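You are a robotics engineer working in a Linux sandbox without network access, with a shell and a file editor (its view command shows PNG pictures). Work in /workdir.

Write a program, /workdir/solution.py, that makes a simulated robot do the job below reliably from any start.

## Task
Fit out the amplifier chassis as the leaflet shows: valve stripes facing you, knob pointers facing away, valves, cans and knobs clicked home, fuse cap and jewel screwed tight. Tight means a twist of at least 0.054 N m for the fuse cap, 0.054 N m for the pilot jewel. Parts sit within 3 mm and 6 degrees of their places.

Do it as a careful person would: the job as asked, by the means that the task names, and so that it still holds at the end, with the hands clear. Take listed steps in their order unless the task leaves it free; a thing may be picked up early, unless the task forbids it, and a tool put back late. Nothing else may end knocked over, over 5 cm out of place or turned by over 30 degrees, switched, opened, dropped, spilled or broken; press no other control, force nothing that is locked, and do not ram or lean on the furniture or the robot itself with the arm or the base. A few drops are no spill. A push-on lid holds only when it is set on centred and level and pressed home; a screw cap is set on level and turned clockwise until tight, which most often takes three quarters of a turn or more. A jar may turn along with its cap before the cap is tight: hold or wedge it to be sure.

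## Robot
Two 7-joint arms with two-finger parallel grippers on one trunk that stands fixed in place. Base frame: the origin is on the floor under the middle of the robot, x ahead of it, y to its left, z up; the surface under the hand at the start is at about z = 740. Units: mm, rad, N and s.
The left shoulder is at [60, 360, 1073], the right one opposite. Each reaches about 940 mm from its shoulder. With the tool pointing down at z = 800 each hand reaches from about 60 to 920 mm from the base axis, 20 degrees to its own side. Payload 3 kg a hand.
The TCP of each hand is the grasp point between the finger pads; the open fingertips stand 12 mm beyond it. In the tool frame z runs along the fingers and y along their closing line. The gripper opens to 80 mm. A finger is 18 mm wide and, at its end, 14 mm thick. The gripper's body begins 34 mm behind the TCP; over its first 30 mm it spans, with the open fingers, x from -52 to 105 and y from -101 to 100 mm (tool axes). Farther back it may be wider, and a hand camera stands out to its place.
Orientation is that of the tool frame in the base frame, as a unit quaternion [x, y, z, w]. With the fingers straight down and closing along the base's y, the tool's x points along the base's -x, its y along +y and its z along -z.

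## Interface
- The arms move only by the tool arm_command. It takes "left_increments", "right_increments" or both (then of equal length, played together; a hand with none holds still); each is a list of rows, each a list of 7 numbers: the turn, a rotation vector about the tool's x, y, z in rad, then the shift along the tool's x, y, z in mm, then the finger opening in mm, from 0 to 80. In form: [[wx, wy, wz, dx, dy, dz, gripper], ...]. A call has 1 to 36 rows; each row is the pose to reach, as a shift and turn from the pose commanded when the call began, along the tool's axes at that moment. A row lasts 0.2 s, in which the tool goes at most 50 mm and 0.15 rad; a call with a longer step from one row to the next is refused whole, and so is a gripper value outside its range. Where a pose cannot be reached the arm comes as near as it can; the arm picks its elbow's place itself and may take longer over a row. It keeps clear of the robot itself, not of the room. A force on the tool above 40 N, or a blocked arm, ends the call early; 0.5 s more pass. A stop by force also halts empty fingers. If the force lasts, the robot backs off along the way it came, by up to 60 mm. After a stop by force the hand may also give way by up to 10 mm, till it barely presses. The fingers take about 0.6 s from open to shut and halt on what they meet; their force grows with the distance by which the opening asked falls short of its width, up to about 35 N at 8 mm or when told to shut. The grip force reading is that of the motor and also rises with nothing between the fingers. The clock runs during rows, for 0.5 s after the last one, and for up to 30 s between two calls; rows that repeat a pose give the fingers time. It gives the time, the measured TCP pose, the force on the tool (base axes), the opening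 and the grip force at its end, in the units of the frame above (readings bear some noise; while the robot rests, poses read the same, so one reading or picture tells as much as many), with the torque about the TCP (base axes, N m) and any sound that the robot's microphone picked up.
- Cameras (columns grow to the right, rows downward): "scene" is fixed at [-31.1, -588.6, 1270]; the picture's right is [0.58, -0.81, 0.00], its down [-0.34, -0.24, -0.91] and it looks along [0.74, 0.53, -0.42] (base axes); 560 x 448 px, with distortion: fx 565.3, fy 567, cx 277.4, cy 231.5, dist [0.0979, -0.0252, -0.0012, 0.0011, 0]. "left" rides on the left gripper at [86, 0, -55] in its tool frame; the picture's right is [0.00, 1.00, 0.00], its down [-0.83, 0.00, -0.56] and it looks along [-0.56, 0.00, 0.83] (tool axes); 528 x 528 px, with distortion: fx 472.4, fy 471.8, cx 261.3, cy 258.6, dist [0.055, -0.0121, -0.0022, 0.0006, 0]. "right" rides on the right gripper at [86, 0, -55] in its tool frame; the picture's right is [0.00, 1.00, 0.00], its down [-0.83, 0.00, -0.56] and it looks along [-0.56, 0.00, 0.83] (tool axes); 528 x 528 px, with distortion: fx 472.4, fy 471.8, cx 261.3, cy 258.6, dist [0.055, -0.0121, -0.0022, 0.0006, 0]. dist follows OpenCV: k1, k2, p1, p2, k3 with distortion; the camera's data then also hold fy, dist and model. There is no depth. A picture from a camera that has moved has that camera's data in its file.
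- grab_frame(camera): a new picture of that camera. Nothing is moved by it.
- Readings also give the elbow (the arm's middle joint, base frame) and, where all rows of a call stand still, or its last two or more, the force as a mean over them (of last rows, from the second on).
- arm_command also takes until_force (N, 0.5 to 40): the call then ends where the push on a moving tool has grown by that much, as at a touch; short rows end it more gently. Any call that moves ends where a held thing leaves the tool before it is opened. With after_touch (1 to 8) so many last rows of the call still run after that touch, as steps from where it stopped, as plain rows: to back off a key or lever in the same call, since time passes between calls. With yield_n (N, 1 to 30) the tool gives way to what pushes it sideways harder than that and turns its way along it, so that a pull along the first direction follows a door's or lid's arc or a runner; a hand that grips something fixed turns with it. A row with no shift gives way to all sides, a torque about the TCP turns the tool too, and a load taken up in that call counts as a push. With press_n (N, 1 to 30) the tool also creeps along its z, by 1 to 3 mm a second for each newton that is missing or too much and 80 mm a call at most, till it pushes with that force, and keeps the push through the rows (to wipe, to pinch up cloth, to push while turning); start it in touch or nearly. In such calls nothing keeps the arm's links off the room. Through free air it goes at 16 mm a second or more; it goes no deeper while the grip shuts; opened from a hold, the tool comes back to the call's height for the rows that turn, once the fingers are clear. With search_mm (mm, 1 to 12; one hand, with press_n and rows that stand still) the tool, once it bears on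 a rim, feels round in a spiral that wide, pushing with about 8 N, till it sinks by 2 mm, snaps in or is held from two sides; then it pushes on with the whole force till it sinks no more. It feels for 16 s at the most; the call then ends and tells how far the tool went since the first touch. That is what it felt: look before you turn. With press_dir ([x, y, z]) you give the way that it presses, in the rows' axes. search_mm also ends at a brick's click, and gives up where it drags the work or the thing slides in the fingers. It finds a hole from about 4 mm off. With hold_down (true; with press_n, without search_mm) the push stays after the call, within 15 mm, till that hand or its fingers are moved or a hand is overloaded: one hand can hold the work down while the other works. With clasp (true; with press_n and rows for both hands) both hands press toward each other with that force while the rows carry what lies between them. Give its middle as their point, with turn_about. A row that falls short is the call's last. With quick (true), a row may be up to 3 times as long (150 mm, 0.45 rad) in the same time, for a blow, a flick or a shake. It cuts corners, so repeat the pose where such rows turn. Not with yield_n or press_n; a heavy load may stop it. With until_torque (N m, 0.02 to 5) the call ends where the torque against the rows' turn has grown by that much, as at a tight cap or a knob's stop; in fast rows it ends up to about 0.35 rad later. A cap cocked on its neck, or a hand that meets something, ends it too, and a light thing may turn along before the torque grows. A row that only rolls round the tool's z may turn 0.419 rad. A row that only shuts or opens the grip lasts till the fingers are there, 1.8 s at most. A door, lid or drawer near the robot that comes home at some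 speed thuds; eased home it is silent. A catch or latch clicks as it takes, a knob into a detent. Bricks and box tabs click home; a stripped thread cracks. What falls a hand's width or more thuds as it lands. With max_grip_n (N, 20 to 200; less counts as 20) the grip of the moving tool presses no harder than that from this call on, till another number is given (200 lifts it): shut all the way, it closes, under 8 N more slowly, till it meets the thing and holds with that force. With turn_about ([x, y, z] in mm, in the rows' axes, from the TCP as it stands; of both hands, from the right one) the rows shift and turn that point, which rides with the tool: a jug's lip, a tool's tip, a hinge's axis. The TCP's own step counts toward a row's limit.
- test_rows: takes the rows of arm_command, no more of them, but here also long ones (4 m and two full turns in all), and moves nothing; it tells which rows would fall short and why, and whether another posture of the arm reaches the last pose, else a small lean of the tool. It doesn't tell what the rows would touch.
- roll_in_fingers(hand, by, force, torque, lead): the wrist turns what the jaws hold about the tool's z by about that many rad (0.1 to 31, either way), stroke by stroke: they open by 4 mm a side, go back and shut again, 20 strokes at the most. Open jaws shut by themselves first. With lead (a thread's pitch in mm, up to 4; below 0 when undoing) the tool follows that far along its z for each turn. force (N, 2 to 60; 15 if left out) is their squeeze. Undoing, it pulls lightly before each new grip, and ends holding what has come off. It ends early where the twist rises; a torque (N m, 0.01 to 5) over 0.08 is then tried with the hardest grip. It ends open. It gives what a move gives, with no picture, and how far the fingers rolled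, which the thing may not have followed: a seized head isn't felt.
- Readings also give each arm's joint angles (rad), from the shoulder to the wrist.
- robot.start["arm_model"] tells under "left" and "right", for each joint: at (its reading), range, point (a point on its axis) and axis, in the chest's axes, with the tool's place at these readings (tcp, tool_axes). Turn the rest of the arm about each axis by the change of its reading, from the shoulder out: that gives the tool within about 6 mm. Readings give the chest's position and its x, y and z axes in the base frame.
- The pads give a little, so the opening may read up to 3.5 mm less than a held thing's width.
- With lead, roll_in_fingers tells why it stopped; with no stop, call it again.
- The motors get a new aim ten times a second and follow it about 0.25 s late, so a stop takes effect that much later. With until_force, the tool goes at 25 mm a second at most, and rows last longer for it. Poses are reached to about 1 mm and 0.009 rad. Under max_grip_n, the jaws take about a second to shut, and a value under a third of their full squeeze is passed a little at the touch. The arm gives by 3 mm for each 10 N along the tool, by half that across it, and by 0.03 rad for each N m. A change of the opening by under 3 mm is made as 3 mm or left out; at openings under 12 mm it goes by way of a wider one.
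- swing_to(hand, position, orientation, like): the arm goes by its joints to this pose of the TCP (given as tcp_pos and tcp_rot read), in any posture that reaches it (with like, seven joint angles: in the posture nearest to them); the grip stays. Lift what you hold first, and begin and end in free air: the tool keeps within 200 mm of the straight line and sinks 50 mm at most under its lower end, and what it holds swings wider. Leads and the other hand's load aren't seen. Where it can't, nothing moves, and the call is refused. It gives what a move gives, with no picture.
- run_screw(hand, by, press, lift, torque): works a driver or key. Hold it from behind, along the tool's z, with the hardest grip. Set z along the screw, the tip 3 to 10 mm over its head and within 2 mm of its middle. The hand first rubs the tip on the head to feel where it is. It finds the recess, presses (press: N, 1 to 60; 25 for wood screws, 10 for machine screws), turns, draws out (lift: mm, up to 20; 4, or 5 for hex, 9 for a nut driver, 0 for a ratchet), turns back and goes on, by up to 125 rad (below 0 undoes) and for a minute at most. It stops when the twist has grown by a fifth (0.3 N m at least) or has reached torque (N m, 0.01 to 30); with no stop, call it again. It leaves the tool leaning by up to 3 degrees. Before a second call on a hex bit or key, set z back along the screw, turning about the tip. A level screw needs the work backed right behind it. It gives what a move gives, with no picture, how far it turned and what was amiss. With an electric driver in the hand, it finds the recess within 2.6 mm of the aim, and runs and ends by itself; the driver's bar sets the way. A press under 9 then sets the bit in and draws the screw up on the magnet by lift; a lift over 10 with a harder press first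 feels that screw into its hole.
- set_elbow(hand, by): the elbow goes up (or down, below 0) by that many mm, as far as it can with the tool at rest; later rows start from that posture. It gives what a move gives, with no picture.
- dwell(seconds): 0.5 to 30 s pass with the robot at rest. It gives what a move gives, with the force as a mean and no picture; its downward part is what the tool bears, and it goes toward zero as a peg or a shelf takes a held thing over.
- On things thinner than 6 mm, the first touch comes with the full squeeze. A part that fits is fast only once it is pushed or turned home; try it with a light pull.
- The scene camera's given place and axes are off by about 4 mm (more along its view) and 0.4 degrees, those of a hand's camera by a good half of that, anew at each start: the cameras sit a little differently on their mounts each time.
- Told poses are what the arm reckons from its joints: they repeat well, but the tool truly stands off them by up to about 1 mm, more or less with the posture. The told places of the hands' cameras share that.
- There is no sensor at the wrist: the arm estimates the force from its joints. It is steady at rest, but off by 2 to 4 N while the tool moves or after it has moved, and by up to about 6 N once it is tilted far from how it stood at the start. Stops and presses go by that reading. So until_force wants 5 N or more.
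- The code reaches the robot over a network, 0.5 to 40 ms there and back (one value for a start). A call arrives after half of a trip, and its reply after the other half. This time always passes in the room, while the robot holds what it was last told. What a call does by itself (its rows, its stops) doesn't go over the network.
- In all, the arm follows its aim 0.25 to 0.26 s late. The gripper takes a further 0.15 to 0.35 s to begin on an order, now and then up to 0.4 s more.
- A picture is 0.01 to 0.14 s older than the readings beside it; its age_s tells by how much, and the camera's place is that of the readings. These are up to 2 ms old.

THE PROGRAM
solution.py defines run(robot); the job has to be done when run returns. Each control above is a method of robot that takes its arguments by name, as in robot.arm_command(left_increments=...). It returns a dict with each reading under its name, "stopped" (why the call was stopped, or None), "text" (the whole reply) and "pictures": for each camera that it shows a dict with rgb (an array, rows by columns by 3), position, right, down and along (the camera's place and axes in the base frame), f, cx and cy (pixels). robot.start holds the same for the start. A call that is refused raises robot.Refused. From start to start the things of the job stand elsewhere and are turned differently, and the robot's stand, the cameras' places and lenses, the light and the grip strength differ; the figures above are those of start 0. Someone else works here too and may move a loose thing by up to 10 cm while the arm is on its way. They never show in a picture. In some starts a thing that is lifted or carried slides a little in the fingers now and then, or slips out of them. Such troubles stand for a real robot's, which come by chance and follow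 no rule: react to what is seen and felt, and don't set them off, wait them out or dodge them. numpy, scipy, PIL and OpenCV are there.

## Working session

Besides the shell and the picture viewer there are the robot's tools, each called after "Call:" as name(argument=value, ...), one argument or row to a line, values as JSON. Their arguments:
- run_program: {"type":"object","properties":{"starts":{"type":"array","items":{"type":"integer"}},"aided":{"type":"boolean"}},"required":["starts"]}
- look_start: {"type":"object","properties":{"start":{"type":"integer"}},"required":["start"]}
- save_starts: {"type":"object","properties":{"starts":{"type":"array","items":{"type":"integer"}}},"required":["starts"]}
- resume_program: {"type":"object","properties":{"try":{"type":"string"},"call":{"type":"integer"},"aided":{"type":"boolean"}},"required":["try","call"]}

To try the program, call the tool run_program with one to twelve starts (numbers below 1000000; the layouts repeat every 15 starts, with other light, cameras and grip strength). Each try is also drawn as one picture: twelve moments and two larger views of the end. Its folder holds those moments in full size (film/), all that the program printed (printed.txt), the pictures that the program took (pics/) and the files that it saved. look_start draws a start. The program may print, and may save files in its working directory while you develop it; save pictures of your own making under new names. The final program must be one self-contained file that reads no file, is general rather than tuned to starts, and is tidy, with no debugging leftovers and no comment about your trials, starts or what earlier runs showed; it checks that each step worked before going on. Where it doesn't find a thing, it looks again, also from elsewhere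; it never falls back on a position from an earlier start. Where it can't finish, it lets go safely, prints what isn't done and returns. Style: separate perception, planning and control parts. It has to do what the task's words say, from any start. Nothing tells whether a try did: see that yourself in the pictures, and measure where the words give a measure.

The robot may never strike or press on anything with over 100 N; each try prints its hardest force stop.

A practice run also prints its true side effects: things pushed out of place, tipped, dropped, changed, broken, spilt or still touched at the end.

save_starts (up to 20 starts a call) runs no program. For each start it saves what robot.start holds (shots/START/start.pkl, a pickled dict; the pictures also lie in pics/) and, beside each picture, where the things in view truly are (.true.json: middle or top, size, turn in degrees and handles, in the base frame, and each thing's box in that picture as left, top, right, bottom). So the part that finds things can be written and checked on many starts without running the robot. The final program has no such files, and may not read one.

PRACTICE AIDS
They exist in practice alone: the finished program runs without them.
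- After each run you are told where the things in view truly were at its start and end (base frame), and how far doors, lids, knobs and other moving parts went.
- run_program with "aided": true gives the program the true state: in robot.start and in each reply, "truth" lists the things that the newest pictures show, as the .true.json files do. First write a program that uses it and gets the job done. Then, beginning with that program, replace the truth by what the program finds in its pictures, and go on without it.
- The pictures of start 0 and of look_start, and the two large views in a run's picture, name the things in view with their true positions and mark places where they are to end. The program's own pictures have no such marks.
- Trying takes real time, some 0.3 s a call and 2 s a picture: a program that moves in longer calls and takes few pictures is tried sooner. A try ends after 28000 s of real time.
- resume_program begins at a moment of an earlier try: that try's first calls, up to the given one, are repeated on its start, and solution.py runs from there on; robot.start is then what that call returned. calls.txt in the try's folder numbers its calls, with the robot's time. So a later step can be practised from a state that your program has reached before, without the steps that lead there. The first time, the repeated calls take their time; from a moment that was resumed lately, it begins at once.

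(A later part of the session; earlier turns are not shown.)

```bash
cd /workdir && cat dev/src/40_planning.py dev/src/42_grasps.py
```

```text
# =============================================================================
# Planning: the arms
# =============================================================================

class Chain:
    """Kinematics of one arm."""

    MARGIN = np.array([0.15, 0.15, 0.15, 0.05, 0.15, 0.12, 0.10])
    STRAIGHT_ELBOW = 0.52

    def __init__(self, model, chest):
        self.home = np.array(model["at"], float)
        self.low, self.high = np.array(model["range"], float).T + [self.MARGIN, -self.MARGIN]
        self.low[3] = self.STRAIGHT_ELBOW
        self.points = apply(chest, np.array(model["point"], float))
        self.axes = unit(np.array(model["axis"], float) @ chest[:3, :3].T)
        self.tool = chest @ frame(rotation(rotation_vector(np.array(model["tool_axes"], float).T)), model["tcp"])

    def forward(self, joints):
        """Tool poses, and a point on and the direction of each joint axis, for rows of joint angles."""
        carried, points, axes = np.eye(4)[None].repeat(len(joints), 0), [], []
        for point, direction, angle in zip(self.points, self.axes, (joints - self.home).T):
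            points.append(apply(carried, point))
            axes.append(carried[:, :3, :3] @ direction)
            turned = rotation(angle[:, None] * direction)
            carried = carried @ frame(turned, point - turned @ point)
        return carried @ self.tool, np.stack(points, 1), np.stack(axes, 1)

    def solve(self, goals, seed, steps=24, rewind=True):
        """Joint angles for tool poses, and which of them are in reach.

        With rewind the wrist may be unwound by a whole turn to stay in its range."""
        joints = np.broadcast_to(seed, (len(goals), 7)).copy()
        for step in range(steps + 1):
            tools, points, axes = self.forward(joints)
            error = np.c_[(origin(goals) - origin(tools)) / 300, rotation_vector(goals @ inverse(tools))]
            if step == steps:
                break
            jacobian = np.concatenate([np.cross(axes, origin(tools)[:, None] - points) / 300, axes], 2)
            span = (2 * joints - self.low - self.high) / (self.high - self.low)
            relax = -0.3 * span ** 5 * [1, 1, 1, 0, 1, 1, 0]
            relax[:, 2] += 0.15 * (0.6 * joints[:, 0] - joints[:, 2])
            relax *= step < steps - 4
            rest = error - np.einsum("nji,nj->ni", jacobian, relax)
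            normal = np.einsum("nji,njk->nik", jacobian, jacobian) + 1e-3 * np.eye(6)
            move = relax + (jacobian @ np.linalg.solve(normal, rest[..., None]))[..., 0]
            joints += move / np.maximum(abs(move).max(1, keepdims=True) / 0.5, 1)
            joints[:, :6] = np.clip(joints[:, :6], self.low[:6], self.high[:6])
        if rewind:
            middle = (self.low[6] + self.high[6]) / 2
            joints[:, 6] = middle + np.radians(wrap(np.degrees(joints[:, 6] - middle)))
        reached = (length(error[:, :3]) < 0.3 / 300) & (length(error[:, 3:]) < 0.004)
        return joints, reached & (joints[:, 6] > self.low[6]) & (joints[:, 6] < self.high[6])

    def strain(self, joints):
        """A cost that grows as joints come near their limits."""
        return np.sum(((2 * joints - self.low - self.high) / (self.high - self.low)) ** 8, -1)

    def links(self, joints):
        """Centres of spheres of LINK_RADIUS that cover the wrist and the forearm."""
        points = self.forward(joints)[1]
        fractions = np.linspace(0, 1, 6)[:, None]
        return points[:, None, 5] + fractions * (points[:, None, 3] - points[:, None, 5])


LINK_RADIUS = 68.0


@cache
def finger_points(opening):
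    return np.concatenate([solid.surface(5 if solid.half[0] < 9.5 else 9) for solid in fingers(opening)])


def hand_points(opening):
    return np.r_[HAND_POINTS, finger_points(round(opening))]


def clearance(poses, points, solids, reach=40.0):
    """For each pose, the least distance (up to reach) of the points that it carries from the solids."""
    return cloud_clearance(apply(poses, points), solids, reach)


def cloud_clearance(clouds, solids, reach=40.0):
    least = np.full(len(clouds), reach)
    if not len(clouds):
        return least
    low, high = clouds.min(1), clouds.max(1)
    for solid in solids:
        extent = abs(solid.pose[:3, :3]) @ solid.half + reach
        near = np.all((low < origin(solid.pose) + extent) & (high > origin(solid.pose) - extent), axis=1)
        if near.any():
            least[near] = np.minimum(least[near], solid.distance(clouds[near]).min(1))
    return least


def travel_paths(chain, start, joints, goal, goal_joints):
    """Ways from start to goal, the shortest first, each as closely spaced poses and joint guesses."""
    direct = max(abs(goal_joints - joints).max() / 0.08, gap(start, goal)[0] / 15, 1)
    fractions = np.linspace(0, 1, int(np.ceil(direct)) + 1)
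    guesses = joints + fractions[:, None] * (goal_joints - joints)
    swung = chain.forward(guesses)[0]
    swung = swung @ blend(inverse(swung[0]) @ start, inverse(swung[-1]) @ goal, fractions)
    straight = frame(swung[:, :3, :3], origin(blend(start, goal, fractions)))
    yield straight, guesses
    yield swung, guesses
    top = max(origin(start)[2], origin(goal)[2])
    for rise, back in ((0, 0), (40, 0), (90, 0), (40, 70), (150, 0), (100, 120), (220, 60)):
        for middle in (straight, swung):
            raised = shift(-back, 0, np.maximum(top + rise - origin(middle)[:, 2], 0)) @ middle
            up = blend(start, raised[0], np.linspace(0, 1, int(gap(start, raised[0])[0] / 15) + 2)[:-1])
            down = blend(raised[-1], goal, np.linspace(0, 1, int(gap(goal, raised[-1])[0] / 15) + 2)[1:])
            yield np.r_[up, raised, down], np.r_[[joints] * len(up), guesses, [goal_joints] * len(down)]


def paced(path, speed, turn_speed):
    """The poses of a path after its first, respaced to one for each row of a command (speeds are per row)."""
    distances, angles = gap(path[:-1], path[1:])
    clock = np.r_[0, np.cumsum(np.maximum(np.maximum(distances / speed, angles / turn_speed), 1e-6))]
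    ticks = np.linspace(0, clock[-1], int(np.ceil(clock[-1])) + 1)[1:]
    index = np.clip(np.searchsorted(clock, ticks) - 1, 0, len(path) - 2)
    return blend(path[index], path[index + 1], (ticks - clock[index]) / np.diff(clock)[index])


def plan_looks(arm, target, distance, tilt, azimuth, roll, obstacles):
    """Tool poses whose camera looks at a target, about as wished, and what each falls short of the wish.

    The camera leans from the vertical towards the azimuth; its roll is free if None."""
    farther, steeper, aside, rolled = grid((1, 1.25, 1.6), (0, -12, -25, 10), (0, -25, 25, -55, 55), np.arange(-180, 180, 45))
    lean = turn(Z, azimuth + aside) @ turn(Y, tilt + steeper) @ turn(Z, (roll or 0) + rolled - azimuth - aside)
    cameras = shift(*target) @ lean @ shift(z=distance * farther) @ frame_along(-Z, Y, np.zeros(3))
    cost = 4 * (farther - 1) + abs(steeper) / 12 + abs(aside) / 25 + (roll is not None) * abs(rolled) / 30
    screens = [solid for solid in obstacles if isinstance(solid, Solid) and solid.distance(np.array([target]))[0] > 0]
    for point in target + circle(10, np.array([0, 120, 240])):
        cost += 2 * np.any([solid.blocks(point, origin(cameras)) for solid in screens], 0)
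    tools = cameras @ inverse(arm.mount)
    clear = clearance(tools, moving_points(arm), obstacles, 25) > 20
    return tools[clear], cost[clear]


def grasp_poses(stations, pitches, rolls):
    """Tool poses in a part's frame, the pads closing across its axis at the given heights.

    At pitch 0 the fingers come from the top, at 90 from the side with the camera towards the
    bottom.  At roll 0 the camera (or the whole hand, when pitched) is on the side of the mark."""
    return shift(z=stations) @ turn(Z, rolls) @ turn(Y, pitches) @ FLIP @ shift(z=-PAD_MIDDLE)


def hand_solids(tool, opening):
    return [solid.at(tool) for solid in HAND_BODY + fingers(opening)]


def link_solids(chain, joints):
    wrist, *_, elbow = chain.links(joints[None])[0]
    half = length(elbow - wrist) / 2 + LINK_RADIUS * 0.8
    return [Solid(frame_along(elbow - wrist, X, (wrist + elbow) / 2), (LINK_RADIUS, LINK_RADIUS, half), True)]


def arm_solids(arm):
    """What an arm takes up as it stands, with the part that it holds."""
    load = arm.part.solids(arm.pose @ arm.part.grip) if arm.part else []
    return hand_solids(arm.pose, arm.opening) + link_solids(arm.chain, arm.joints) + load


def moving_points(arm):
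    """Points of a hand and of the part that it holds, in the tool frame."""
    if arm.part is None:
        return hand_points(arm.jaws)
    return np.r_[hand_points(arm.part.kind.width), apply(arm.part.grip, arm.part.kind.points)]


def postures(arm, goals, obstacles):
    """Joint angles for tool poses, and their cost: infinite if out of reach or if a link would touch."""
    joints, reached = arm.chain.solve(goals, arm.joints)
    if not reached.all():
        second, found = arm.chain.solve(goals[~reached], arm.chain.home)
        joints[~reached], reached[~reached] = second, found
    reached &= cloud_clearance(arm.chain.links(joints), obstacles, LINK_RADIUS + 20) > LINK_RADIUS + 5
    cost = arm.chain.strain(joints) + 0.25 * abs(joints - arm.joints).max(1)
    return joints, np.where(reached, cost, np.inf)


def plan_travel(arm, goal, goal_joints, obstacles, margin=12.0):
    """A path to the goal that keeps clear of the obstacles, and the room along it; or None."""
    points = moving_points(arm)
    ends = clearance(np.array([arm.pose, goal]), points, obstacles)
    for path, guesses in travel_paths(arm.chain, arm.pose, arm.joints, goal, goal_joints):
        from_ends = np.array([gap(end, path)[0] for end in (arm.pose, goal)])
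        wanted = np.minimum(margin, (ends[:, None] - 1.5 + 0.15 * from_ends).min(0))
        room = clearance(path, points, obstacles)
        if np.any(room < wanted):
            continue
        joints, reached = arm.chain.solve(path, guesses, 12, rewind=False)
        links = cloud_clearance(arm.chain.links(joints), obstacles, LINK_RADIUS + 1)
        if reached[2:].all() and abs(np.diff(joints, axis=0)).max() < 0.45 and links[2:].min(initial=1e3) > LINK_RADIUS - 5:
            return path, room
    return None


def meeting_poses(holder, guest, visit):
    """Poses for a part at which its holder and the visiting hand both point inwards and down."""
    ways = {holder.side: axis(inverse(holder.part.grip)), guest.side: axis(visit)}
    across = unit(ways["right"] - ways["left"])
    opposed = angle_between(ways["right"], ways["left"]) > 150
    upright = frame_along(across, X if opposed else ways["right"] + ways["left"], np.zeros(3))
    level = frame_along(Y, -Z, np.zeros(3)) @ inverse(upright)
    pitches = np.arange(0, 360, 60) if opposed else (0, 30, 60)
    x, y, z, yaw, lean, pitch = grid([-110], [-40], (110, 160, 230), (-25, 0, 25), (-25, 0, 25), pitches)
    y = y + 0.5 * origin(holder.base)[1] + 40
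    middle = (origin(visit) * Z + origin(inverse(holder.part.grip)) * Z) / 2
    poses = shift(x, y, z) @ turn(Z, yaw) @ turn(X, lean) @ turn(Y, -pitch) @ level @ shift(*-middle)
    return poses, z / 100 + (abs(yaw) + abs(lean)) / 100


def plan_meetings(holder, guest, visit, standoff, opening, obstacles):
    """Tool poses for both hands, the best pair first, from which the guest can visit the held part."""
    poses, cost = meeting_poses(holder, guest, visit)
    poses = np.r_[poses, [holder.pose @ holder.part.grip]]
    cost = np.r_[cost, origin(poses[-1])[2] / 100 - 1.5]
    holds, visits = poses @ inverse(holder.part.grip), poses @ visit
    hold_joints, hold_cost = postures(holder, holds, obstacles)
    visit_joints, visit_cost = postures(guest, visits, obstacles)
    wait_joints, wait_cost = postures(guest, visits @ shift(z=-standoff), obstacles)
    smooth = abs(wait_joints - visit_joints).max(1) < 0.7
    smooth &= holder.chain.solve(holds @ shift(z=-standoff), hold_joints, 10, False)[1]
    cost = np.where(smooth, cost + hold_cost + visit_cost + 0.2 * wait_cost, np.inf)
    for i in np.argsort(cost)[:np.isfinite(cost).sum()]:
        links = guest.chain.links(visit_joints[i:i + 1])
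        if (clearance(holds[i:i + 1], moving_points(holder), obstacles)[0] > 15
                and clearance(visits[i:i + 1], hand_points(opening), obstacles)[0] > 15
                and cloud_clearance(links, link_solids(holder.chain, hold_joints[i]), 200)[0] > LINK_RADIUS + 15):
            yield holds[i], visits[i] @ shift(z=-standoff)



# =============================================================================
# Planning: grasps
# =============================================================================

STANDOFF = 50.0
PLAY = 12.0             # by how much the jaws are wider than a part when they come or go


def hand_room(tools, opening, obstacles, enough=12.0, floor=0.0):
    """Clearance of a hand at tool poses, its body needing more than its fingers; exact only above the floor."""
    room = clearance(tools, finger_points(round(opening)), obstacles, enough)
    left = room > floor
    room[left] = np.minimum(room[left], clearance(tools[left], HAND_POINTS, obstacles, enough + 1) - 1)
    return room


def approach_room(tools, opening, obstacles, enough=12.0, floor=0.0):
    """Clearance of a hand on its straight way in to tool poses."""
    room = np.full(len(tools), enough)
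    for back in (0, 10, 22, 36, STANDOFF):
        left = room > floor
        room[left] = np.minimum(room[left], hand_room(tools[left] @ shift(z=-back), opening, obstacles, enough, floor))
    return room


def outside_hand(kind, grasps):
    return grasps[clearance(grasps, HAND_POINTS, kind.body) > 4]


@cache
def final_grasps(kind):
    """Grasps in which a part can be fitted, and the hand's camera sees its mark."""
    if kind is KNOB:
        return grasp_poses(*grid([kind.crown], (0, 12, 20, 28), np.arange(0, 360, 30)))
    rolls = (0, -12, 12, -30, 30) if kind in MARKED else np.arange(0, 360, 30)
    return grasp_poses(*grid([kind.crown], [0], rolls))


def is_final(kind, grasps):
    """Which grasps are near enough to a final one."""
    distances, angles = gap(final_grasps(kind)[:, None], grasps[None])
    return np.any((distances < 8) & (angles < (10 if kind in MARKED else 17)), 0)


def seat_tools(arm, seat, grip, obstacles):
    """Tool poses that put a part so gripped on its seat, the best first, with joint angles and costs."""
    yaws = np.zeros(1) if seat.kind in MARKED else np.arange(0.0, 360.0, 10.0)
    tools = seat.pose @ turn(Z, yaws) @ inverse(grip)
    room = hand_room(tools, seat.kind.width + 8, obstacles, 8)
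    tools, room = tools[room > 1], room[room > 1]
    if not len(tools):
        return tools, np.zeros((0, 7)), np.zeros(0)
    joints, cost = postures(arm, tools, obstacles)
    cost = cost + 4 / room + np.where(arm.chain.solve(shift(z=seat.entry + 25) @ tools, joints, 10, False)[1], 0, np.inf)
    order = np.argsort(cost)[:np.isfinite(cost).sum()]
    return tools[order], joints[order], cost[order]


def fits(arm, seat, grip, obstacles):
    return bool(is_final(seat.kind, inverse(grip)[None])[0] and len(seat_tools(arm, seat, grip, obstacles)[0]))


def share_part(kind, held, visits):
    """Clearance between a hand that holds a part and then leaves, and another that comes to each of some grasps."""
    opening = kind.width + PLAY
    room = approach_room(visits, opening, hand_solids(held, opening), floor=2)
    for back in (20, STANDOFF):
        left = room > 2
        room[left] = np.minimum(room[left], hand_room(visits[left], opening, hand_solids(held @ shift(z=-back), opening), floor=2))
    return room


@cache
def relay_grasps(kind):
    """Grasps in which a long part is passed on (the final ones first), and which pairs of them go together."""
    rolls, foot = np.arange(0, 360, 45), kind.waists[0]
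    others = [grasp_poses(*grid([kind.crown], [0], rolls)), grasp_poses(*grid([foot], (90, 135, 180), rolls))]
    grasps = np.concatenate([final_grasps(kind), outside_hand(kind, np.concatenate(others))])
    return grasps, np.array([share_part(kind, grasp, grasps) > 3 for grasp in grasps])


class Routes:
    """For one seat: which final grasps each arm can use, and how many handovers other grasps are from them."""

    def __init__(self, arms, seat, obstacles):
        self.seat, self.kind, self.obstacles = seat, seat.kind, obstacles
        finals = final_grasps(seat.kind)
        if seat.kind in MARKED:
            self.usable = {arm.side: np.array([fits(arm, seat, inverse(g), obstacles) for g in finals]) for arm in arms}
        else:
            self.usable = {arm.side: np.full(len(finals), fits(arm, seat, inverse(finals[0]), obstacles)) for arm in arms}
        self.by_hand = seat.kind.length > 60
        if self.by_hand:
            self.grasps, pairs = relay_grasps(seat.kind)
            self.steps = {side: np.r_[np.where(usable, 0.0, np.inf), np.full(len(self.grasps) - len(finals), np.inf)]
                          for side, usable in self.usable.items()}
            for side, other in [("left", "right"), ("right", "left")] * 3:
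                self.steps[side] = np.minimum(self.steps[side], 1 + np.where(pairs, self.steps[other], np.inf).min(1))

    def visits(self, guest, held):
        """Grasps for the guest to take over a held part, the best first, and the handovers that they cost."""
        room = share_part(self.kind, held, self.grasps)
        cost = np.where(room > 3, 1 + self.steps[guest.side] + 1 / np.maximum(room, 3), np.inf) + np.arange(len(room)) / 1000
        order = np.argsort(cost)[:np.isfinite(cost).sum()]
        return self.grasps[order], cost[order]

    def effort(self, arm, guest, part, grasp):
        """Roughly how many changes of grip lie between picking a part in this grasp and fitting it."""
        finals = final_grasps(self.kind)[self.usable[arm.side]]
        distances, angles = gap(finals, grasp) if len(finals) else ([np.inf], [np.inf])
        known = part.marked or self.kind not in MARKED
        if known and np.any((np.array(distances) < 2) & (np.array(angles) < (4 if self.kind in MARKED else 17))):
            return 0.0
        if not self.by_hand:
            return 1.5 + max(angle_between(axis(grasp), -Z) - 28, 0) / 22
        guesses = [0] if known else (0, 50, -50)
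        return np.mean([min(self.visits(guest, turn(Z, -guess) @ grasp)[1].min(initial=9), 9) for guess in guesses])


def pick_grasps(part):
    """Grasps from above for a part as it lies or stands, and how much less sure each is than the best."""
    kind = part.kind
    up = inverse(part.pose)[:3, :3] @ Z
    facing_up = np.degrees(np.arctan2(up[1], up[0]))
    if kind.family == "small":
        pitches, backs = (12, 20, 28, 36, 44, 52, 62, 75, 90, 105, 120), (0, 2.5, 5.5)
    else:
        pitches, backs = (30, 45, 60, 75, 90, 105, 120, 135), (0, 3, 5.5)
    if stands(part.pose):
        rolls = np.arange(0, 360, 30 if kind.family == "small" else 15)
        stations, pitches = [kind.crown, kind.crown + 5, *[w for w in kind.waists if w > 40]], [0, *pitches[:4]]
    else:
        rolls, stations = facing_up + np.arange(-40, 41, 10), kind.waists
    station, pitch, roll, back, mirrored = grid(stations, pitches, rolls, backs, (0, 1))
    grasps = grasp_poses(station, pitch * (1 - 2 * mirrored), roll + 180 * mirrored) @ shift(z=-back)
    lean = angle_between(axis(part.pose @ grasps), -Z)
    sideways = np.degrees(np.arcsin(np.clip(abs((part.pose @ grasps)[:, 2, 1]), 0, 1)))
    overhang = np.maximum(abs(station - kind.length / 2) - (kind.length / 2 - 14), 0) * (kind.length > 60)
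    doubt = back / 3.5 + (lean / 50) ** 2 + sideways / 25 + overhang / 6 + 0.8 * (stands(part.pose) & (station > kind.crown))
    keep = (lean < 62) & ~((pitch == 0) & (mirrored == 1))
    keep[keep] = clearance(grasps[keep], HAND_POINTS, kind.body) > 4
    return grasps[keep], doubt[keep]


@dataclass
class Pick:
    arm: object
    part: Part
    grasp: np.ndarray
    opening: float
    cost: float
    effort: float


def clear_grasps(part, obstacles):
    """The grasps for which the hand has room, the surest first, with their openings and costs."""
    grasps, doubt = pick_grasps(part)
    tools = part.pose @ grasps
    ground = [solid for solid in obstacles if solid in (TABLE, MAT)]
    others = [solid for solid in obstacles if solid not in ground and solid.distance(part.middle[None])[0] < 330]
    costs, openings = np.full(len(grasps), np.inf), np.zeros(len(grasps))
    for play in (14, 9, 5):
        opening, left = part.kind.width + play, np.flatnonzero(costs > doubt + 6 / (play / 2))
        above = hand_room(tools[left], opening, ground, 4)
        left, above = left[above > 0.3], above[above > 0.3]
        room = np.minimum(approach_room(tools[left], opening, others, 7, 0.5), play / 2)
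        cost = np.where(room > 0.5, doubt[left] + 6 / np.maximum(room, 0.5) + 1 / (above + 0.5), np.inf)
        better = cost < costs[left]
        costs[left[better]], openings[left[better]] = cost[better], opening
    order = np.argsort(costs)[:np.isfinite(costs).sum()]
    return grasps[order], openings[order], costs[order]


def plan_pick(arms, part, obstacles, effort, avoid=()):
    """The best way for either arm to pick a part up, or None."""
    grasps, openings, costs = (column[:250] for column in clear_grasps(part, obstacles))
    if not len(grasps):
        return None
    tools, best = part.pose @ grasps, None
    for failed in avoid:
        distances, angles = gap(failed, tools)
        costs = costs + 3 * np.exp(-(distances / 10) ** 2 - (angles / 20) ** 2)
    for arm, guest in (arms, arms[::-1]):
        joints, strain = postures(arm, tools, obstacles)
        strain[~arm.chain.solve(tools @ shift(z=-STANDOFF), joints, 10, False)[1]] = np.inf
        total = costs + 0.6 * strain
        for i in np.argsort(total)[:60 if part.kind.length > 60 else None]:
            if total[i] < (best.cost if best else np.inf):
                changes = effort(arm, guest, part, grasps[i])
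                if best is None or total[i] + 1.2 * changes < best.cost:
                    best = Pick(arm, part, grasps[i], openings[i], total[i] + 1.2 * changes, changes)
    return best
```

```bash
cd /workdir && cat dev/src/44_moves.py dev/src/38_scene.py dev/src/36_marks.py dev/debug.py
```

```text
# =============================================================================
# Planning: dragging, setting down and screwing
# =============================================================================

def inset(points, level):
    """How far points lie inside the outline of what has its top at this level."""
    support = min(SUPPORTS, key=lambda solid: abs(origin(solid.pose)[2] + solid.half[2] - level))
    return (support.half[:2] - abs(points - origin(support.pose))[..., :2]).min(-1)


def free_drags(part, obstacles):
    """Moves (along and across its axis) that a part can make on the ground, the shortest first, and their frame."""
    about = frame_along(Z, axis(part.pose), part.middle)
    distances, level, moves = np.arange(0.0, 110.0, 4.0), ground_level(part.middle), []
    for direction in circle(1, np.arange(0, 360, 30)):
        steps = distances[:, None] * (about[:3, :3] @ direction)
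        room = clearance(shift(*(steps + 2.5 * Z).T) @ part.pose, part.kind.points, obstacles, 5)
        inside = inset(part.middle + steps, level)
        free = np.logical_and.accumulate((room > min(room[0], 0) - 1.5) & (inside > min(inside[0], 18) - 1))
        moves += [distances[i] * direction for i in (3, 5, 8, 11, 15, 20, 26) if free[i]]
    return sorted(moves, key=lambda move: length(move * [1, 1.6, 0])), about


def plan_drag(arms, part, obstacles):
    """How to drag a part with the shut fingers to where it can be picked: an arm and tool poses, or None.

    Across its axis the part rolls, and goes half as far as the fingers: so it is moved only a little at a time."""
    moves, about = free_drags(part, obstacles)
    best_cost, best = np.inf, None
    for move in moves:
        cost = length(move) / 25
        if cost > best_cost - 1.5:
            break
        cost += clear_grasps(Part(part.kind, shift(*about[:3, :3] @ move) @ part.pose), obstacles)[2].min(initial=np.inf)
        if cost < best_cost:
            stroke = plan_drag_stroke(arms, part, about, move * min(1, 13 / max(abs(move[1]), 1e-6)), obstacles)
            best_cost, best = (cost, stroke) if stroke else (best_cost, best)
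    return best


def plan_drag_stroke(arms, part, about, move, obstacles):
    """The arm that best drags a part by this move, and its poses at the start and at the end; or None."""
    offset, yaw, lean = grid(np.array([0, -0.25, 0.25]) * part.kind.length, np.arange(0, 360, 15), (0, -20, 20))
    spots = apply(part.pose, part.kind.middle + offset[:, None] * Z) + Z * part.kind.width / 2 - about[:3, 1] * move[1] / 2
    starts = shift(*spots.T) @ turn(Z, yaw) @ turn(Y, lean) @ FLIP @ shift(z=-12)
    travel = about[:3, :3] @ (move * [1, 2, 0])
    room = np.min([hand_room(shift(*travel * done) @ starts, 0, obstacles) for done in np.linspace(0, 1, 5)], 0)
    cost = 12 / np.maximum(room, 0.1) + abs(offset) / 15 + abs(lean) / 20
    best_cost, best, starts, cost = np.inf, None, starts[room > 2], cost[room > 2]
    for arm in arms if len(starts) else ():
        joints, strain = postures(arm, starts, obstacles)
        total = np.where(arm.chain.solve(shift(*travel) @ starts, joints, 10, False)[1], cost + strain, np.inf)
        if total.min() < best_cost:
            best_cost, best = total.min(), (arm, starts[total.argmin()], shift(*travel) @ starts[total.argmin()])
    return best


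def resting_poses(part, obstacles):
    """Poses in which the held part could be left in the open, upright if the grip allows it, and their costs."""
    kind, tool = part.kind, inverse(part.grip)
    upright = angle_between(axis(tool), -Z) < 58
    if upright and len(holder_poses(kind)):
        spots, attitude = origin(holder_poses(kind)), np.eye(4)
        room = np.full(len(spots), 40.0)
    else:
        spots = np.stack(grid(np.arange(-140, 161, 20), np.arange(-340, 341, 20), [MAT_LEVEL]), -1)
        room = cloud_clearance(spots[:, None] + 12 * Z, [solid for solid in obstacles if solid not in (TABLE, MAT)], 110)
        lying = inverse(frame_along(-axis(tool) * [1, 1, 0] + 1e-6 * X, Z, kind.middle))
        attitude = np.eye(4) if upright else shift(z=kind.width / 2) @ lying
    keep = room > (kind.width if upright else kind.length) / 2 + 14
    index, yaw = grid(np.flatnonzero(keep), np.arange(0, 360, 30))
    index = index.astype(int)
    return shift(*spots[index].T) @ turn(Z, yaw) @ attitude, 60 / room[index]


def plan_set_down(arm, arms, obstacles, effort):
    """The pose at which the held part is best left to be picked up again (if effort is given), or None."""
    part = arm.part
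    poses, cost = resting_poses(part, obstacles)
    tools = poses @ inverse(part.grip)
    others = [solid for solid in obstacles if solid not in (TABLE, MAT)]
    clear = hand_room(tools, part.kind.width + PLAY, others, floor=8) > 8
    clear[clear] = clearance(tools[clear], HAND_POINTS, [MAT]) > 1
    if not clear.any():
        return None
    poses, cost = poses[clear], cost[clear] + postures(arm, tools[clear], obstacles)[1]
    best_cost, best = np.inf, None
    for _ in range(8):
        i = cost.argmin()
        if not np.isfinite(cost[i]) or best_cost < 4:
            break
        pick = effort and plan_pick(arms, Part(part.kind, poses[i], marked=part.marked), obstacles, effort)
        total = (pick.cost + 2 * pick.effort if pick else 50) if effort else 0
        if total < best_cost:
            best_cost, best = total, poses[i]
        distances, angles = gap(poses[i], poses)
        cost = np.where((distances < 120) & (angles < 50), np.inf, cost)
    return best


def plan_strokes(arm, seat, obstacles):
    """The tool pose from which a part is screwed in, and by how many degrees it may be turned from there."""
    yaws = np.arange(360.0, 0.0, -5.0)
    tools = seat.pose @ turn(Z, yaws) @ inverse(arm.part.grip)
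    room = hand_room(tools, seat.kind.width + 8, obstacles, 8)
    joints, strain = postures(arm, tools, obstacles)
    usable = (room > 3) & np.isfinite(strain)
    for stroke in (120, 90, 60, 30):
        window = (np.arange(len(yaws))[:, None] + np.arange(stroke // 5 + 1)) % len(yaws)
        smooth = abs(np.diff(joints[window], axis=1)).max((1, 2)) < 0.5
        cost = np.where(usable[window].all(1) & smooth, 8 / np.maximum(room[window].min(1), 1) + strain[window].max(1), np.inf)
        if np.isfinite(cost).any():
            return tools[cost.argmin()], stroke
    return None


# =============================================================================
# Perception: what is known of the bench
# =============================================================================

@dataclass(eq=False)
class Part:
    """A part at a pose or, while it is held, at a grip (its pose in the tool frame)."""
    kind: Kind
    pose: np.ndarray
    grip: np.ndarray = None
    marked: bool = False        # whether its mark has been seen; if not, +x is where it most likely is
    unseen: np.ndarray = field(default_factory=lambda: np.ones(len(AZIMUTHS), bool))

    def solids(self, pose=None):
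        return [solid.at(self.pose if pose is None else pose) for solid in self.kind.body]

    @property
    def middle(self):
        return apply(self.pose, self.kind.middle)

    def roll(self, degrees):
        self.pose = self.pose @ turn(Z, degrees)
        self.grip = None if self.grip is None else self.grip @ turn(Z, degrees)
        self.unseen = np.roll(self.unseen, -int(round(degrees / 2)))

    def read_mark(self, views):
        """Turns the part's frame to its mark if the views show it, and tells whether they do."""
        if self.kind not in MARKED:
            return False
        found = [(find_pointer if self.kind is KNOB else find_stripe)(self.pose, view) for view in views]
        azimuth, squarely, _ = max(found, key=lambda f: f[1])
        examined = np.any([f[2] for f in found], 0)
        if azimuth is not None:
            self.marked, self.unseen = True, abs(wrap(AZIMUTHS - azimuth)) < 20
            self.roll(azimuth)
            return True
        self.unseen &= ~examined
        if not self.unseen.any():
            self.marked, self.unseen = False, ~examined
        if not self.marked and self.unseen.any() and not self.unseen.all():
            depth = ndimage.distance_transform_edt(np.tile(self.unseen, 3))[len(AZIMUTHS):-len(AZIMUTHS)]
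            self.roll(AZIMUTHS[depth.argmax()])
        return False


class Scene:
    """The loose parts, the fitted ones and the clutter."""

    BEYOND = [Solid.box((362, -1500, -110), (600, 1500, 400))] + [
        Solid.box((TABLE_EDGE, side * 600, -110), (600, side * 1500, 20)) for side in (-1, 1)]

    def __init__(self):
        self.loose, self.fitted, self.clutter = [], {}, []

    def installed(self, without=None):
        return [solid for part in self.fitted.values() if part is not without for solid in part.solids()]

    def obstacles(self, *without):
        loose = [solid for part in self.loose if part not in without for solid in part.solids()]
        return FIXTURES + self.BEYOND + self.clutter + self.installed() + loose

    def around(self, seat):
        """The obstacles to a hand at a seat: all but what the part goes on to."""
        return [solid for solid in self.obstacles() if length(origin(solid.pose)[:2] - origin(seat.pose)[:2]) > 1
                or origin(solid.pose)[2] < 0 or (seat.kind is FUSE)]

    def outstanding(self, kind):
        return sum(seat.kind is kind and seat not in self.fitted for seat in SEATS)

    def update(self, views, survey=False):
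        """Takes in what the views show: finds anew the parts that they cover and keeps the rest."""
        def covered(part):
            spine = apply(part.pose, np.linspace(0.1, 0.9, 5)[:, None] * Z * part.kind.length) + Z * part.kind.width / 3
            return survey or max(view.shows(spine).mean() for view in views) > 0.9

        expected = [part for part in self.loose if covered(part)]
        kept = [part for part in self.loose if part not in expected]
        colours = [Colours(view) for view in views]
        for colour in colours:
            colour.explain([solid for part in kept for solid in part.solids()] + self.installed())
        counts = {kind: self.outstanding(kind) for kind in KINDS}
        sightings = find_parts(colours, counts, expected, survey)
        fresh = [Part(sighting.kind, sighting.pose) for sighting in sightings]
        fresh = [part for part in fresh if covered(part) and all(overlap(part, other) < 11 for other in kept)]
        for kind in KINDS:
            surplus = sum(part.kind is kind for part in fresh + kept) - counts[kind]
            for _ in range(surplus):
                newcomers = [p for p in fresh if p.kind is kind]
                kept.remove(min((p for p in kept if p.kind is kind), key=lambda p: min(length(p.middle - n.middle) for n in newcomers)))
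        self.loose = kept + fresh
        if survey:
            self.clutter = find_clutter(colours)
        return fresh


# =============================================================================
# Perception: stripes, pointers and what else lies on the table
# =============================================================================

AZIMUTHS = np.arange(0.0, 360.0, 2.0)


def peak_azimuth(profile, peak, half_width):
    """The middle of the bump that a profile over AZIMUTHS has round an index."""
    near = np.arange(-half_width, half_width + 1)
    bump = profile[(peak + near) % len(profile)]
    bump = np.maximum(bump - (bump.max() + max(bump[0], bump[-1])) / 2, 0) + 1e-9
    return wrap(AZIMUTHS[peak] + 2.0 * (near @ bump) / bump.sum())


def find_stripe(pose, view):
    """The azimuth of a valve's stripe (or None), how squarely it is seen, and which azimuths were examined."""
    heights = np.linspace(BASE_BOTTOM + 4, BASE_TOP - 4, 5)
    points = apply(pose, (circle(BASE_RADIUS, AZIMUTHS) + heights[:, None, None] * Z).reshape(-1, 3)).reshape(5, -1, 3)
    sight = unit(apply(inverse(pose), view.eye) - circle(BASE_RADIUS, AZIMUTHS) - Z * heights[2])
    across = np.hypot(sight[:, 0], sight[:, 1])
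    facing = np.sum(sight * circle(1, AZIMUTHS), 1) / across * (across > 0.25)
    shown = view.shows(points) & (facing > 0.15)
    blue = np.sum(lookup(view.rgb[..., 2], view.project(points)) * shown, 0) / np.maximum(shown.sum(0), 1)
    white = np.log(blue + 12)
    examined = ndimage.minimum_filter1d((shown.sum(0) >= 2).astype(int), 13, mode="wrap") * (facing > 0.35) > 0
    ridge = ndimage.minimum_filter1d(white, 5, mode="wrap") - np.maximum(np.roll(white, 6), np.roll(white, -6))
    peak = np.argmax(ridge * examined)
    LOG.append((ridge[peak] * examined[peak], AZIMUTHS[peak], facing[peak]))  #D
    if not examined[peak] or ridge[peak] < 0.45:
        return None, 0.0, examined
    return peak_azimuth(blue, peak, 7), facing[peak], examined


def find_pointer(pose, view):
    """The azimuth of a knob's pointer (or None), how squarely it is seen, and which azimuths were examined."""
    radii = np.linspace(3.5, 9.0, 8)
    points = apply(pose, (circle(1, AZIMUTHS) * radii[:, None, None] + Z * KNOB.length).reshape(-1, 3)).reshape(8, -1, 3)
    facing = axis(pose) @ unit(view.eye - points[0, 0])
    shown = view.shows(points) & (facing > 0.3)
    examined = shown.sum(0) >= 4
    if not examined.any():
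        return None, 0.0, examined
    grey = lookup(view.grey, view.project(points))
    dark = np.sum((np.median(grey[shown]) - grey) * shown, 0) / np.maximum(shown.sum(0), 1) * examined
    peak = np.argmax(dark - np.maximum(np.roll(dark, 10), np.roll(dark, -10)))
    LOG.append((dark[peak], AZIMUTHS[peak], facing))  #D
    if dark[peak] - max(dark[peak - 10], dark[(peak + 10) % len(dark)]) < 0.2:
        return None, 0.0, examined
    return peak_azimuth(dark, peak, 10), facing, examined
LOG=[]  #D


class Footprint:
    """Things on the table that are no parts: their outline in plan, and one height for all of it."""

    STEP, CORNER, SHAPE = 2.0, np.array([TABLE_EDGE, -640.0]), (270, 640)

    def __init__(self, mask, top):
        self.field = ((ndimage.distance_transform_edt(~mask) - ndimage.distance_transform_edt(mask)) * self.STEP).astype(np.float32)
        self.top, self.pose, self.half = top, shift(z=top), np.array([1e3, 1e3, 0])

    def distance(self, points):
        beside = lookup(self.field, ((points[..., :2] - self.CORNER) / self.STEP)[..., ::-1]) - self.STEP / 2
        above = points[..., 2] - self.top
        return np.hypot(np.maximum(beside, 0), np.maximum(above, 0)) + np.minimum(np.maximum(beside, above), 0)


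def find_clutter(colours):
    """Footprints of whatever hides the table beside the mat; the wider a thing, the taller it is taken to be."""
    cells = np.stack(grid(*map(np.arange, Footprint.SHAPE), [0]), -1).reshape(*Footprint.SHAPE, 3)
    points = cells * Footprint.STEP + [*Footprint.CORNER, TABLE_LEVEL + 8]
    taken, seen = np.zeros(Footprint.SHAPE), np.full(Footprint.SHAPE, 1e-3)
    for colour in colours:
        pixels = colour.view.project(points)
        weight = lookup((~colour.known).astype(np.float32), pixels) * unit(colour.view.eye - points)[..., 2] ** 12
        taken += weight * lookup(blur(0.03 / (colour.ground + 0.03), 1.0), pixels)
        seen += weight
    mask = (taken / seen > 0.5) & (MAT.distance(points) > 5) & (points[..., 0] > TABLE_EDGE + 20)
    mask = ndimage.binary_fill_holes(ndimage.binary_closing(mask))
    depth = ndimage.distance_transform_edt(mask) * Footprint.STEP
    layers = []
    for radius, height in ((2.5, 8), (5.5, 15), (12, 19), (24, 55)):
        core = depth > radius
        if core.any():
            layers.append(Footprint(ndimage.distance_transform_edt(~core) * Footprint.STEP <= radius, TABLE_LEVEL + height))
    return layers

# ---------------------------------------------------------------- development only
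import builtins as _b, pickle as _pk, time as _time, traceback as _tb
np.set_printoptions(precision=1,suppress=True,linewidth=200)
_logf=None
def print(*a,**k):
    global _logf
    if _logf is None: _logf=open('log.txt','w')
    _b.print('[%d %.0f]'%(_Rec.n,_Rec.clock),*a,**k,file=_logf,flush=True)
class _Rec:
    n=0; clock=0; truth=None
    def __init__(s,r):
        s._r=r; s.start=r.start; s.Refused=r.Refused; s.f=open('rec.pkl','wb'); s._put('start',{},r.start)
    def _put(s,name,kw,r):
        d={k:v for k,v in r.items() if k!='pictures'}
        d['pictures']={c:{k:v for k,v in p.items() if k!='rgb'} for c,p in (r.get('pictures') or {}).items()}
        _pk.dump((name,kw,d),s.f); s.f.flush()
        if r.get('truth'): _Rec.truth=r['truth']
        _Rec.clock=r.get('clock',_Rec.clock)
    def __getattr__(s,name):
        def call(**kw):
            try: r=getattr(s._r,name)(**kw)
            except s._r.Refused as e:
                print('REFUSED',name,e); _pk.dump((name,kw,{'refused':str(e)}),s.f); raise
            _Rec.n+=1; s._put(name,kw,r)
            ex=[l for l in r['text'].split('\n') if l and not l.startswith(('left_','right_','chest','clock','left joints','right joints','taken','every row','stops so far')) and 'changed by as much' not in l]
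            if ex: print('   >>',name,[e[:160] for e in ex])
            return r
        return call
def GRIP(grip):
    g=inverse(grip); a=-axis(g); pitch=angle_between(a,Z); cam=g[:3,0]
    return 's%.0f p%.0f r%.0f'%(apply(g,Z*3)[2],pitch*np.sign(-g[2,0]+1e-6),np.degrees(np.arctan2(-g[0,1],g[1,1]))%360-180)
def TRUTH(bench,part):
    a=bench.arms[0] if not bench.arms[1].part else bench.arms[1]
    mine='%s %s ax %s mk %s%.0f'%(part.kind.name.split()[0],part.middle,np.round(axis(part.pose),2).tolist(),'' if part.marked else '?',heading(part.pose))
    T=[t for t in (_Rec.truth or []) if t['name']==part.kind.name]
    if not T: print('   mine',mine); return
    t=min(T,key=lambda t:length(apply(a.base,np.array(t['centre'],float))-part.middle))
    print('   mine',mine,'| err',part.middle-apply(a.base,np.array(t['centre'],float)),'true yaw',t['yaw'],'tilt',t['tilt'],'my tilt %.0f'%angle_between(axis(part.pose),Z))
def SHOW(bench):
    for a in bench.arms: print(a.side,'chassis',origin(inverse(a.base)),'mount',origin(a.mount))
    print('loose',[(p.kind.name.split()[0][:4]+p.kind.name.split()[-1][0],*p.middle[:2].astype(int).tolist()) for p in bench.scene.loose])
def GIVE_UP(job,seat):
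    print('GAVE UP',seat); _b.print('GAVE UP',seat); job.finish()
    for a in job.bench.arms: a.part=None
_view=Bench.view
def _logged_view(self,arm):
    v=_view(self,arm)
    _pk.dump(('view',{},dict(refused=1,side=arm.side,tool=v.tool,mount=v.mount,base=arm.base,opening=arm.opening,mat_tone=arm.mat_tone,other=(self.other(arm).pose,self.other(arm).opening),n=_Rec.n,
        held=[(a.side,a.part.kind.name,a.part.grip,a.pose) for a in self.arms if a.part],loose=[(p.kind.name,p.pose) for p in self.scene.loose] if self.scene else [],
        fitted=[SEATS.index(s) for s in self.scene.fitted] if self.scene else [])),arm.robot.f)
    return v
Bench.view=_logged_view
_run=run
def run(robot):
    t=_time.time()
    try: _run(_Rec(robot))
    except Exception:
        print(_tb.format_exc()); _b.print(_tb.format_exc()[-600:])
    print('real %.0f cpu %.0f'%(_time.time()-t,_time.process_time()))
```

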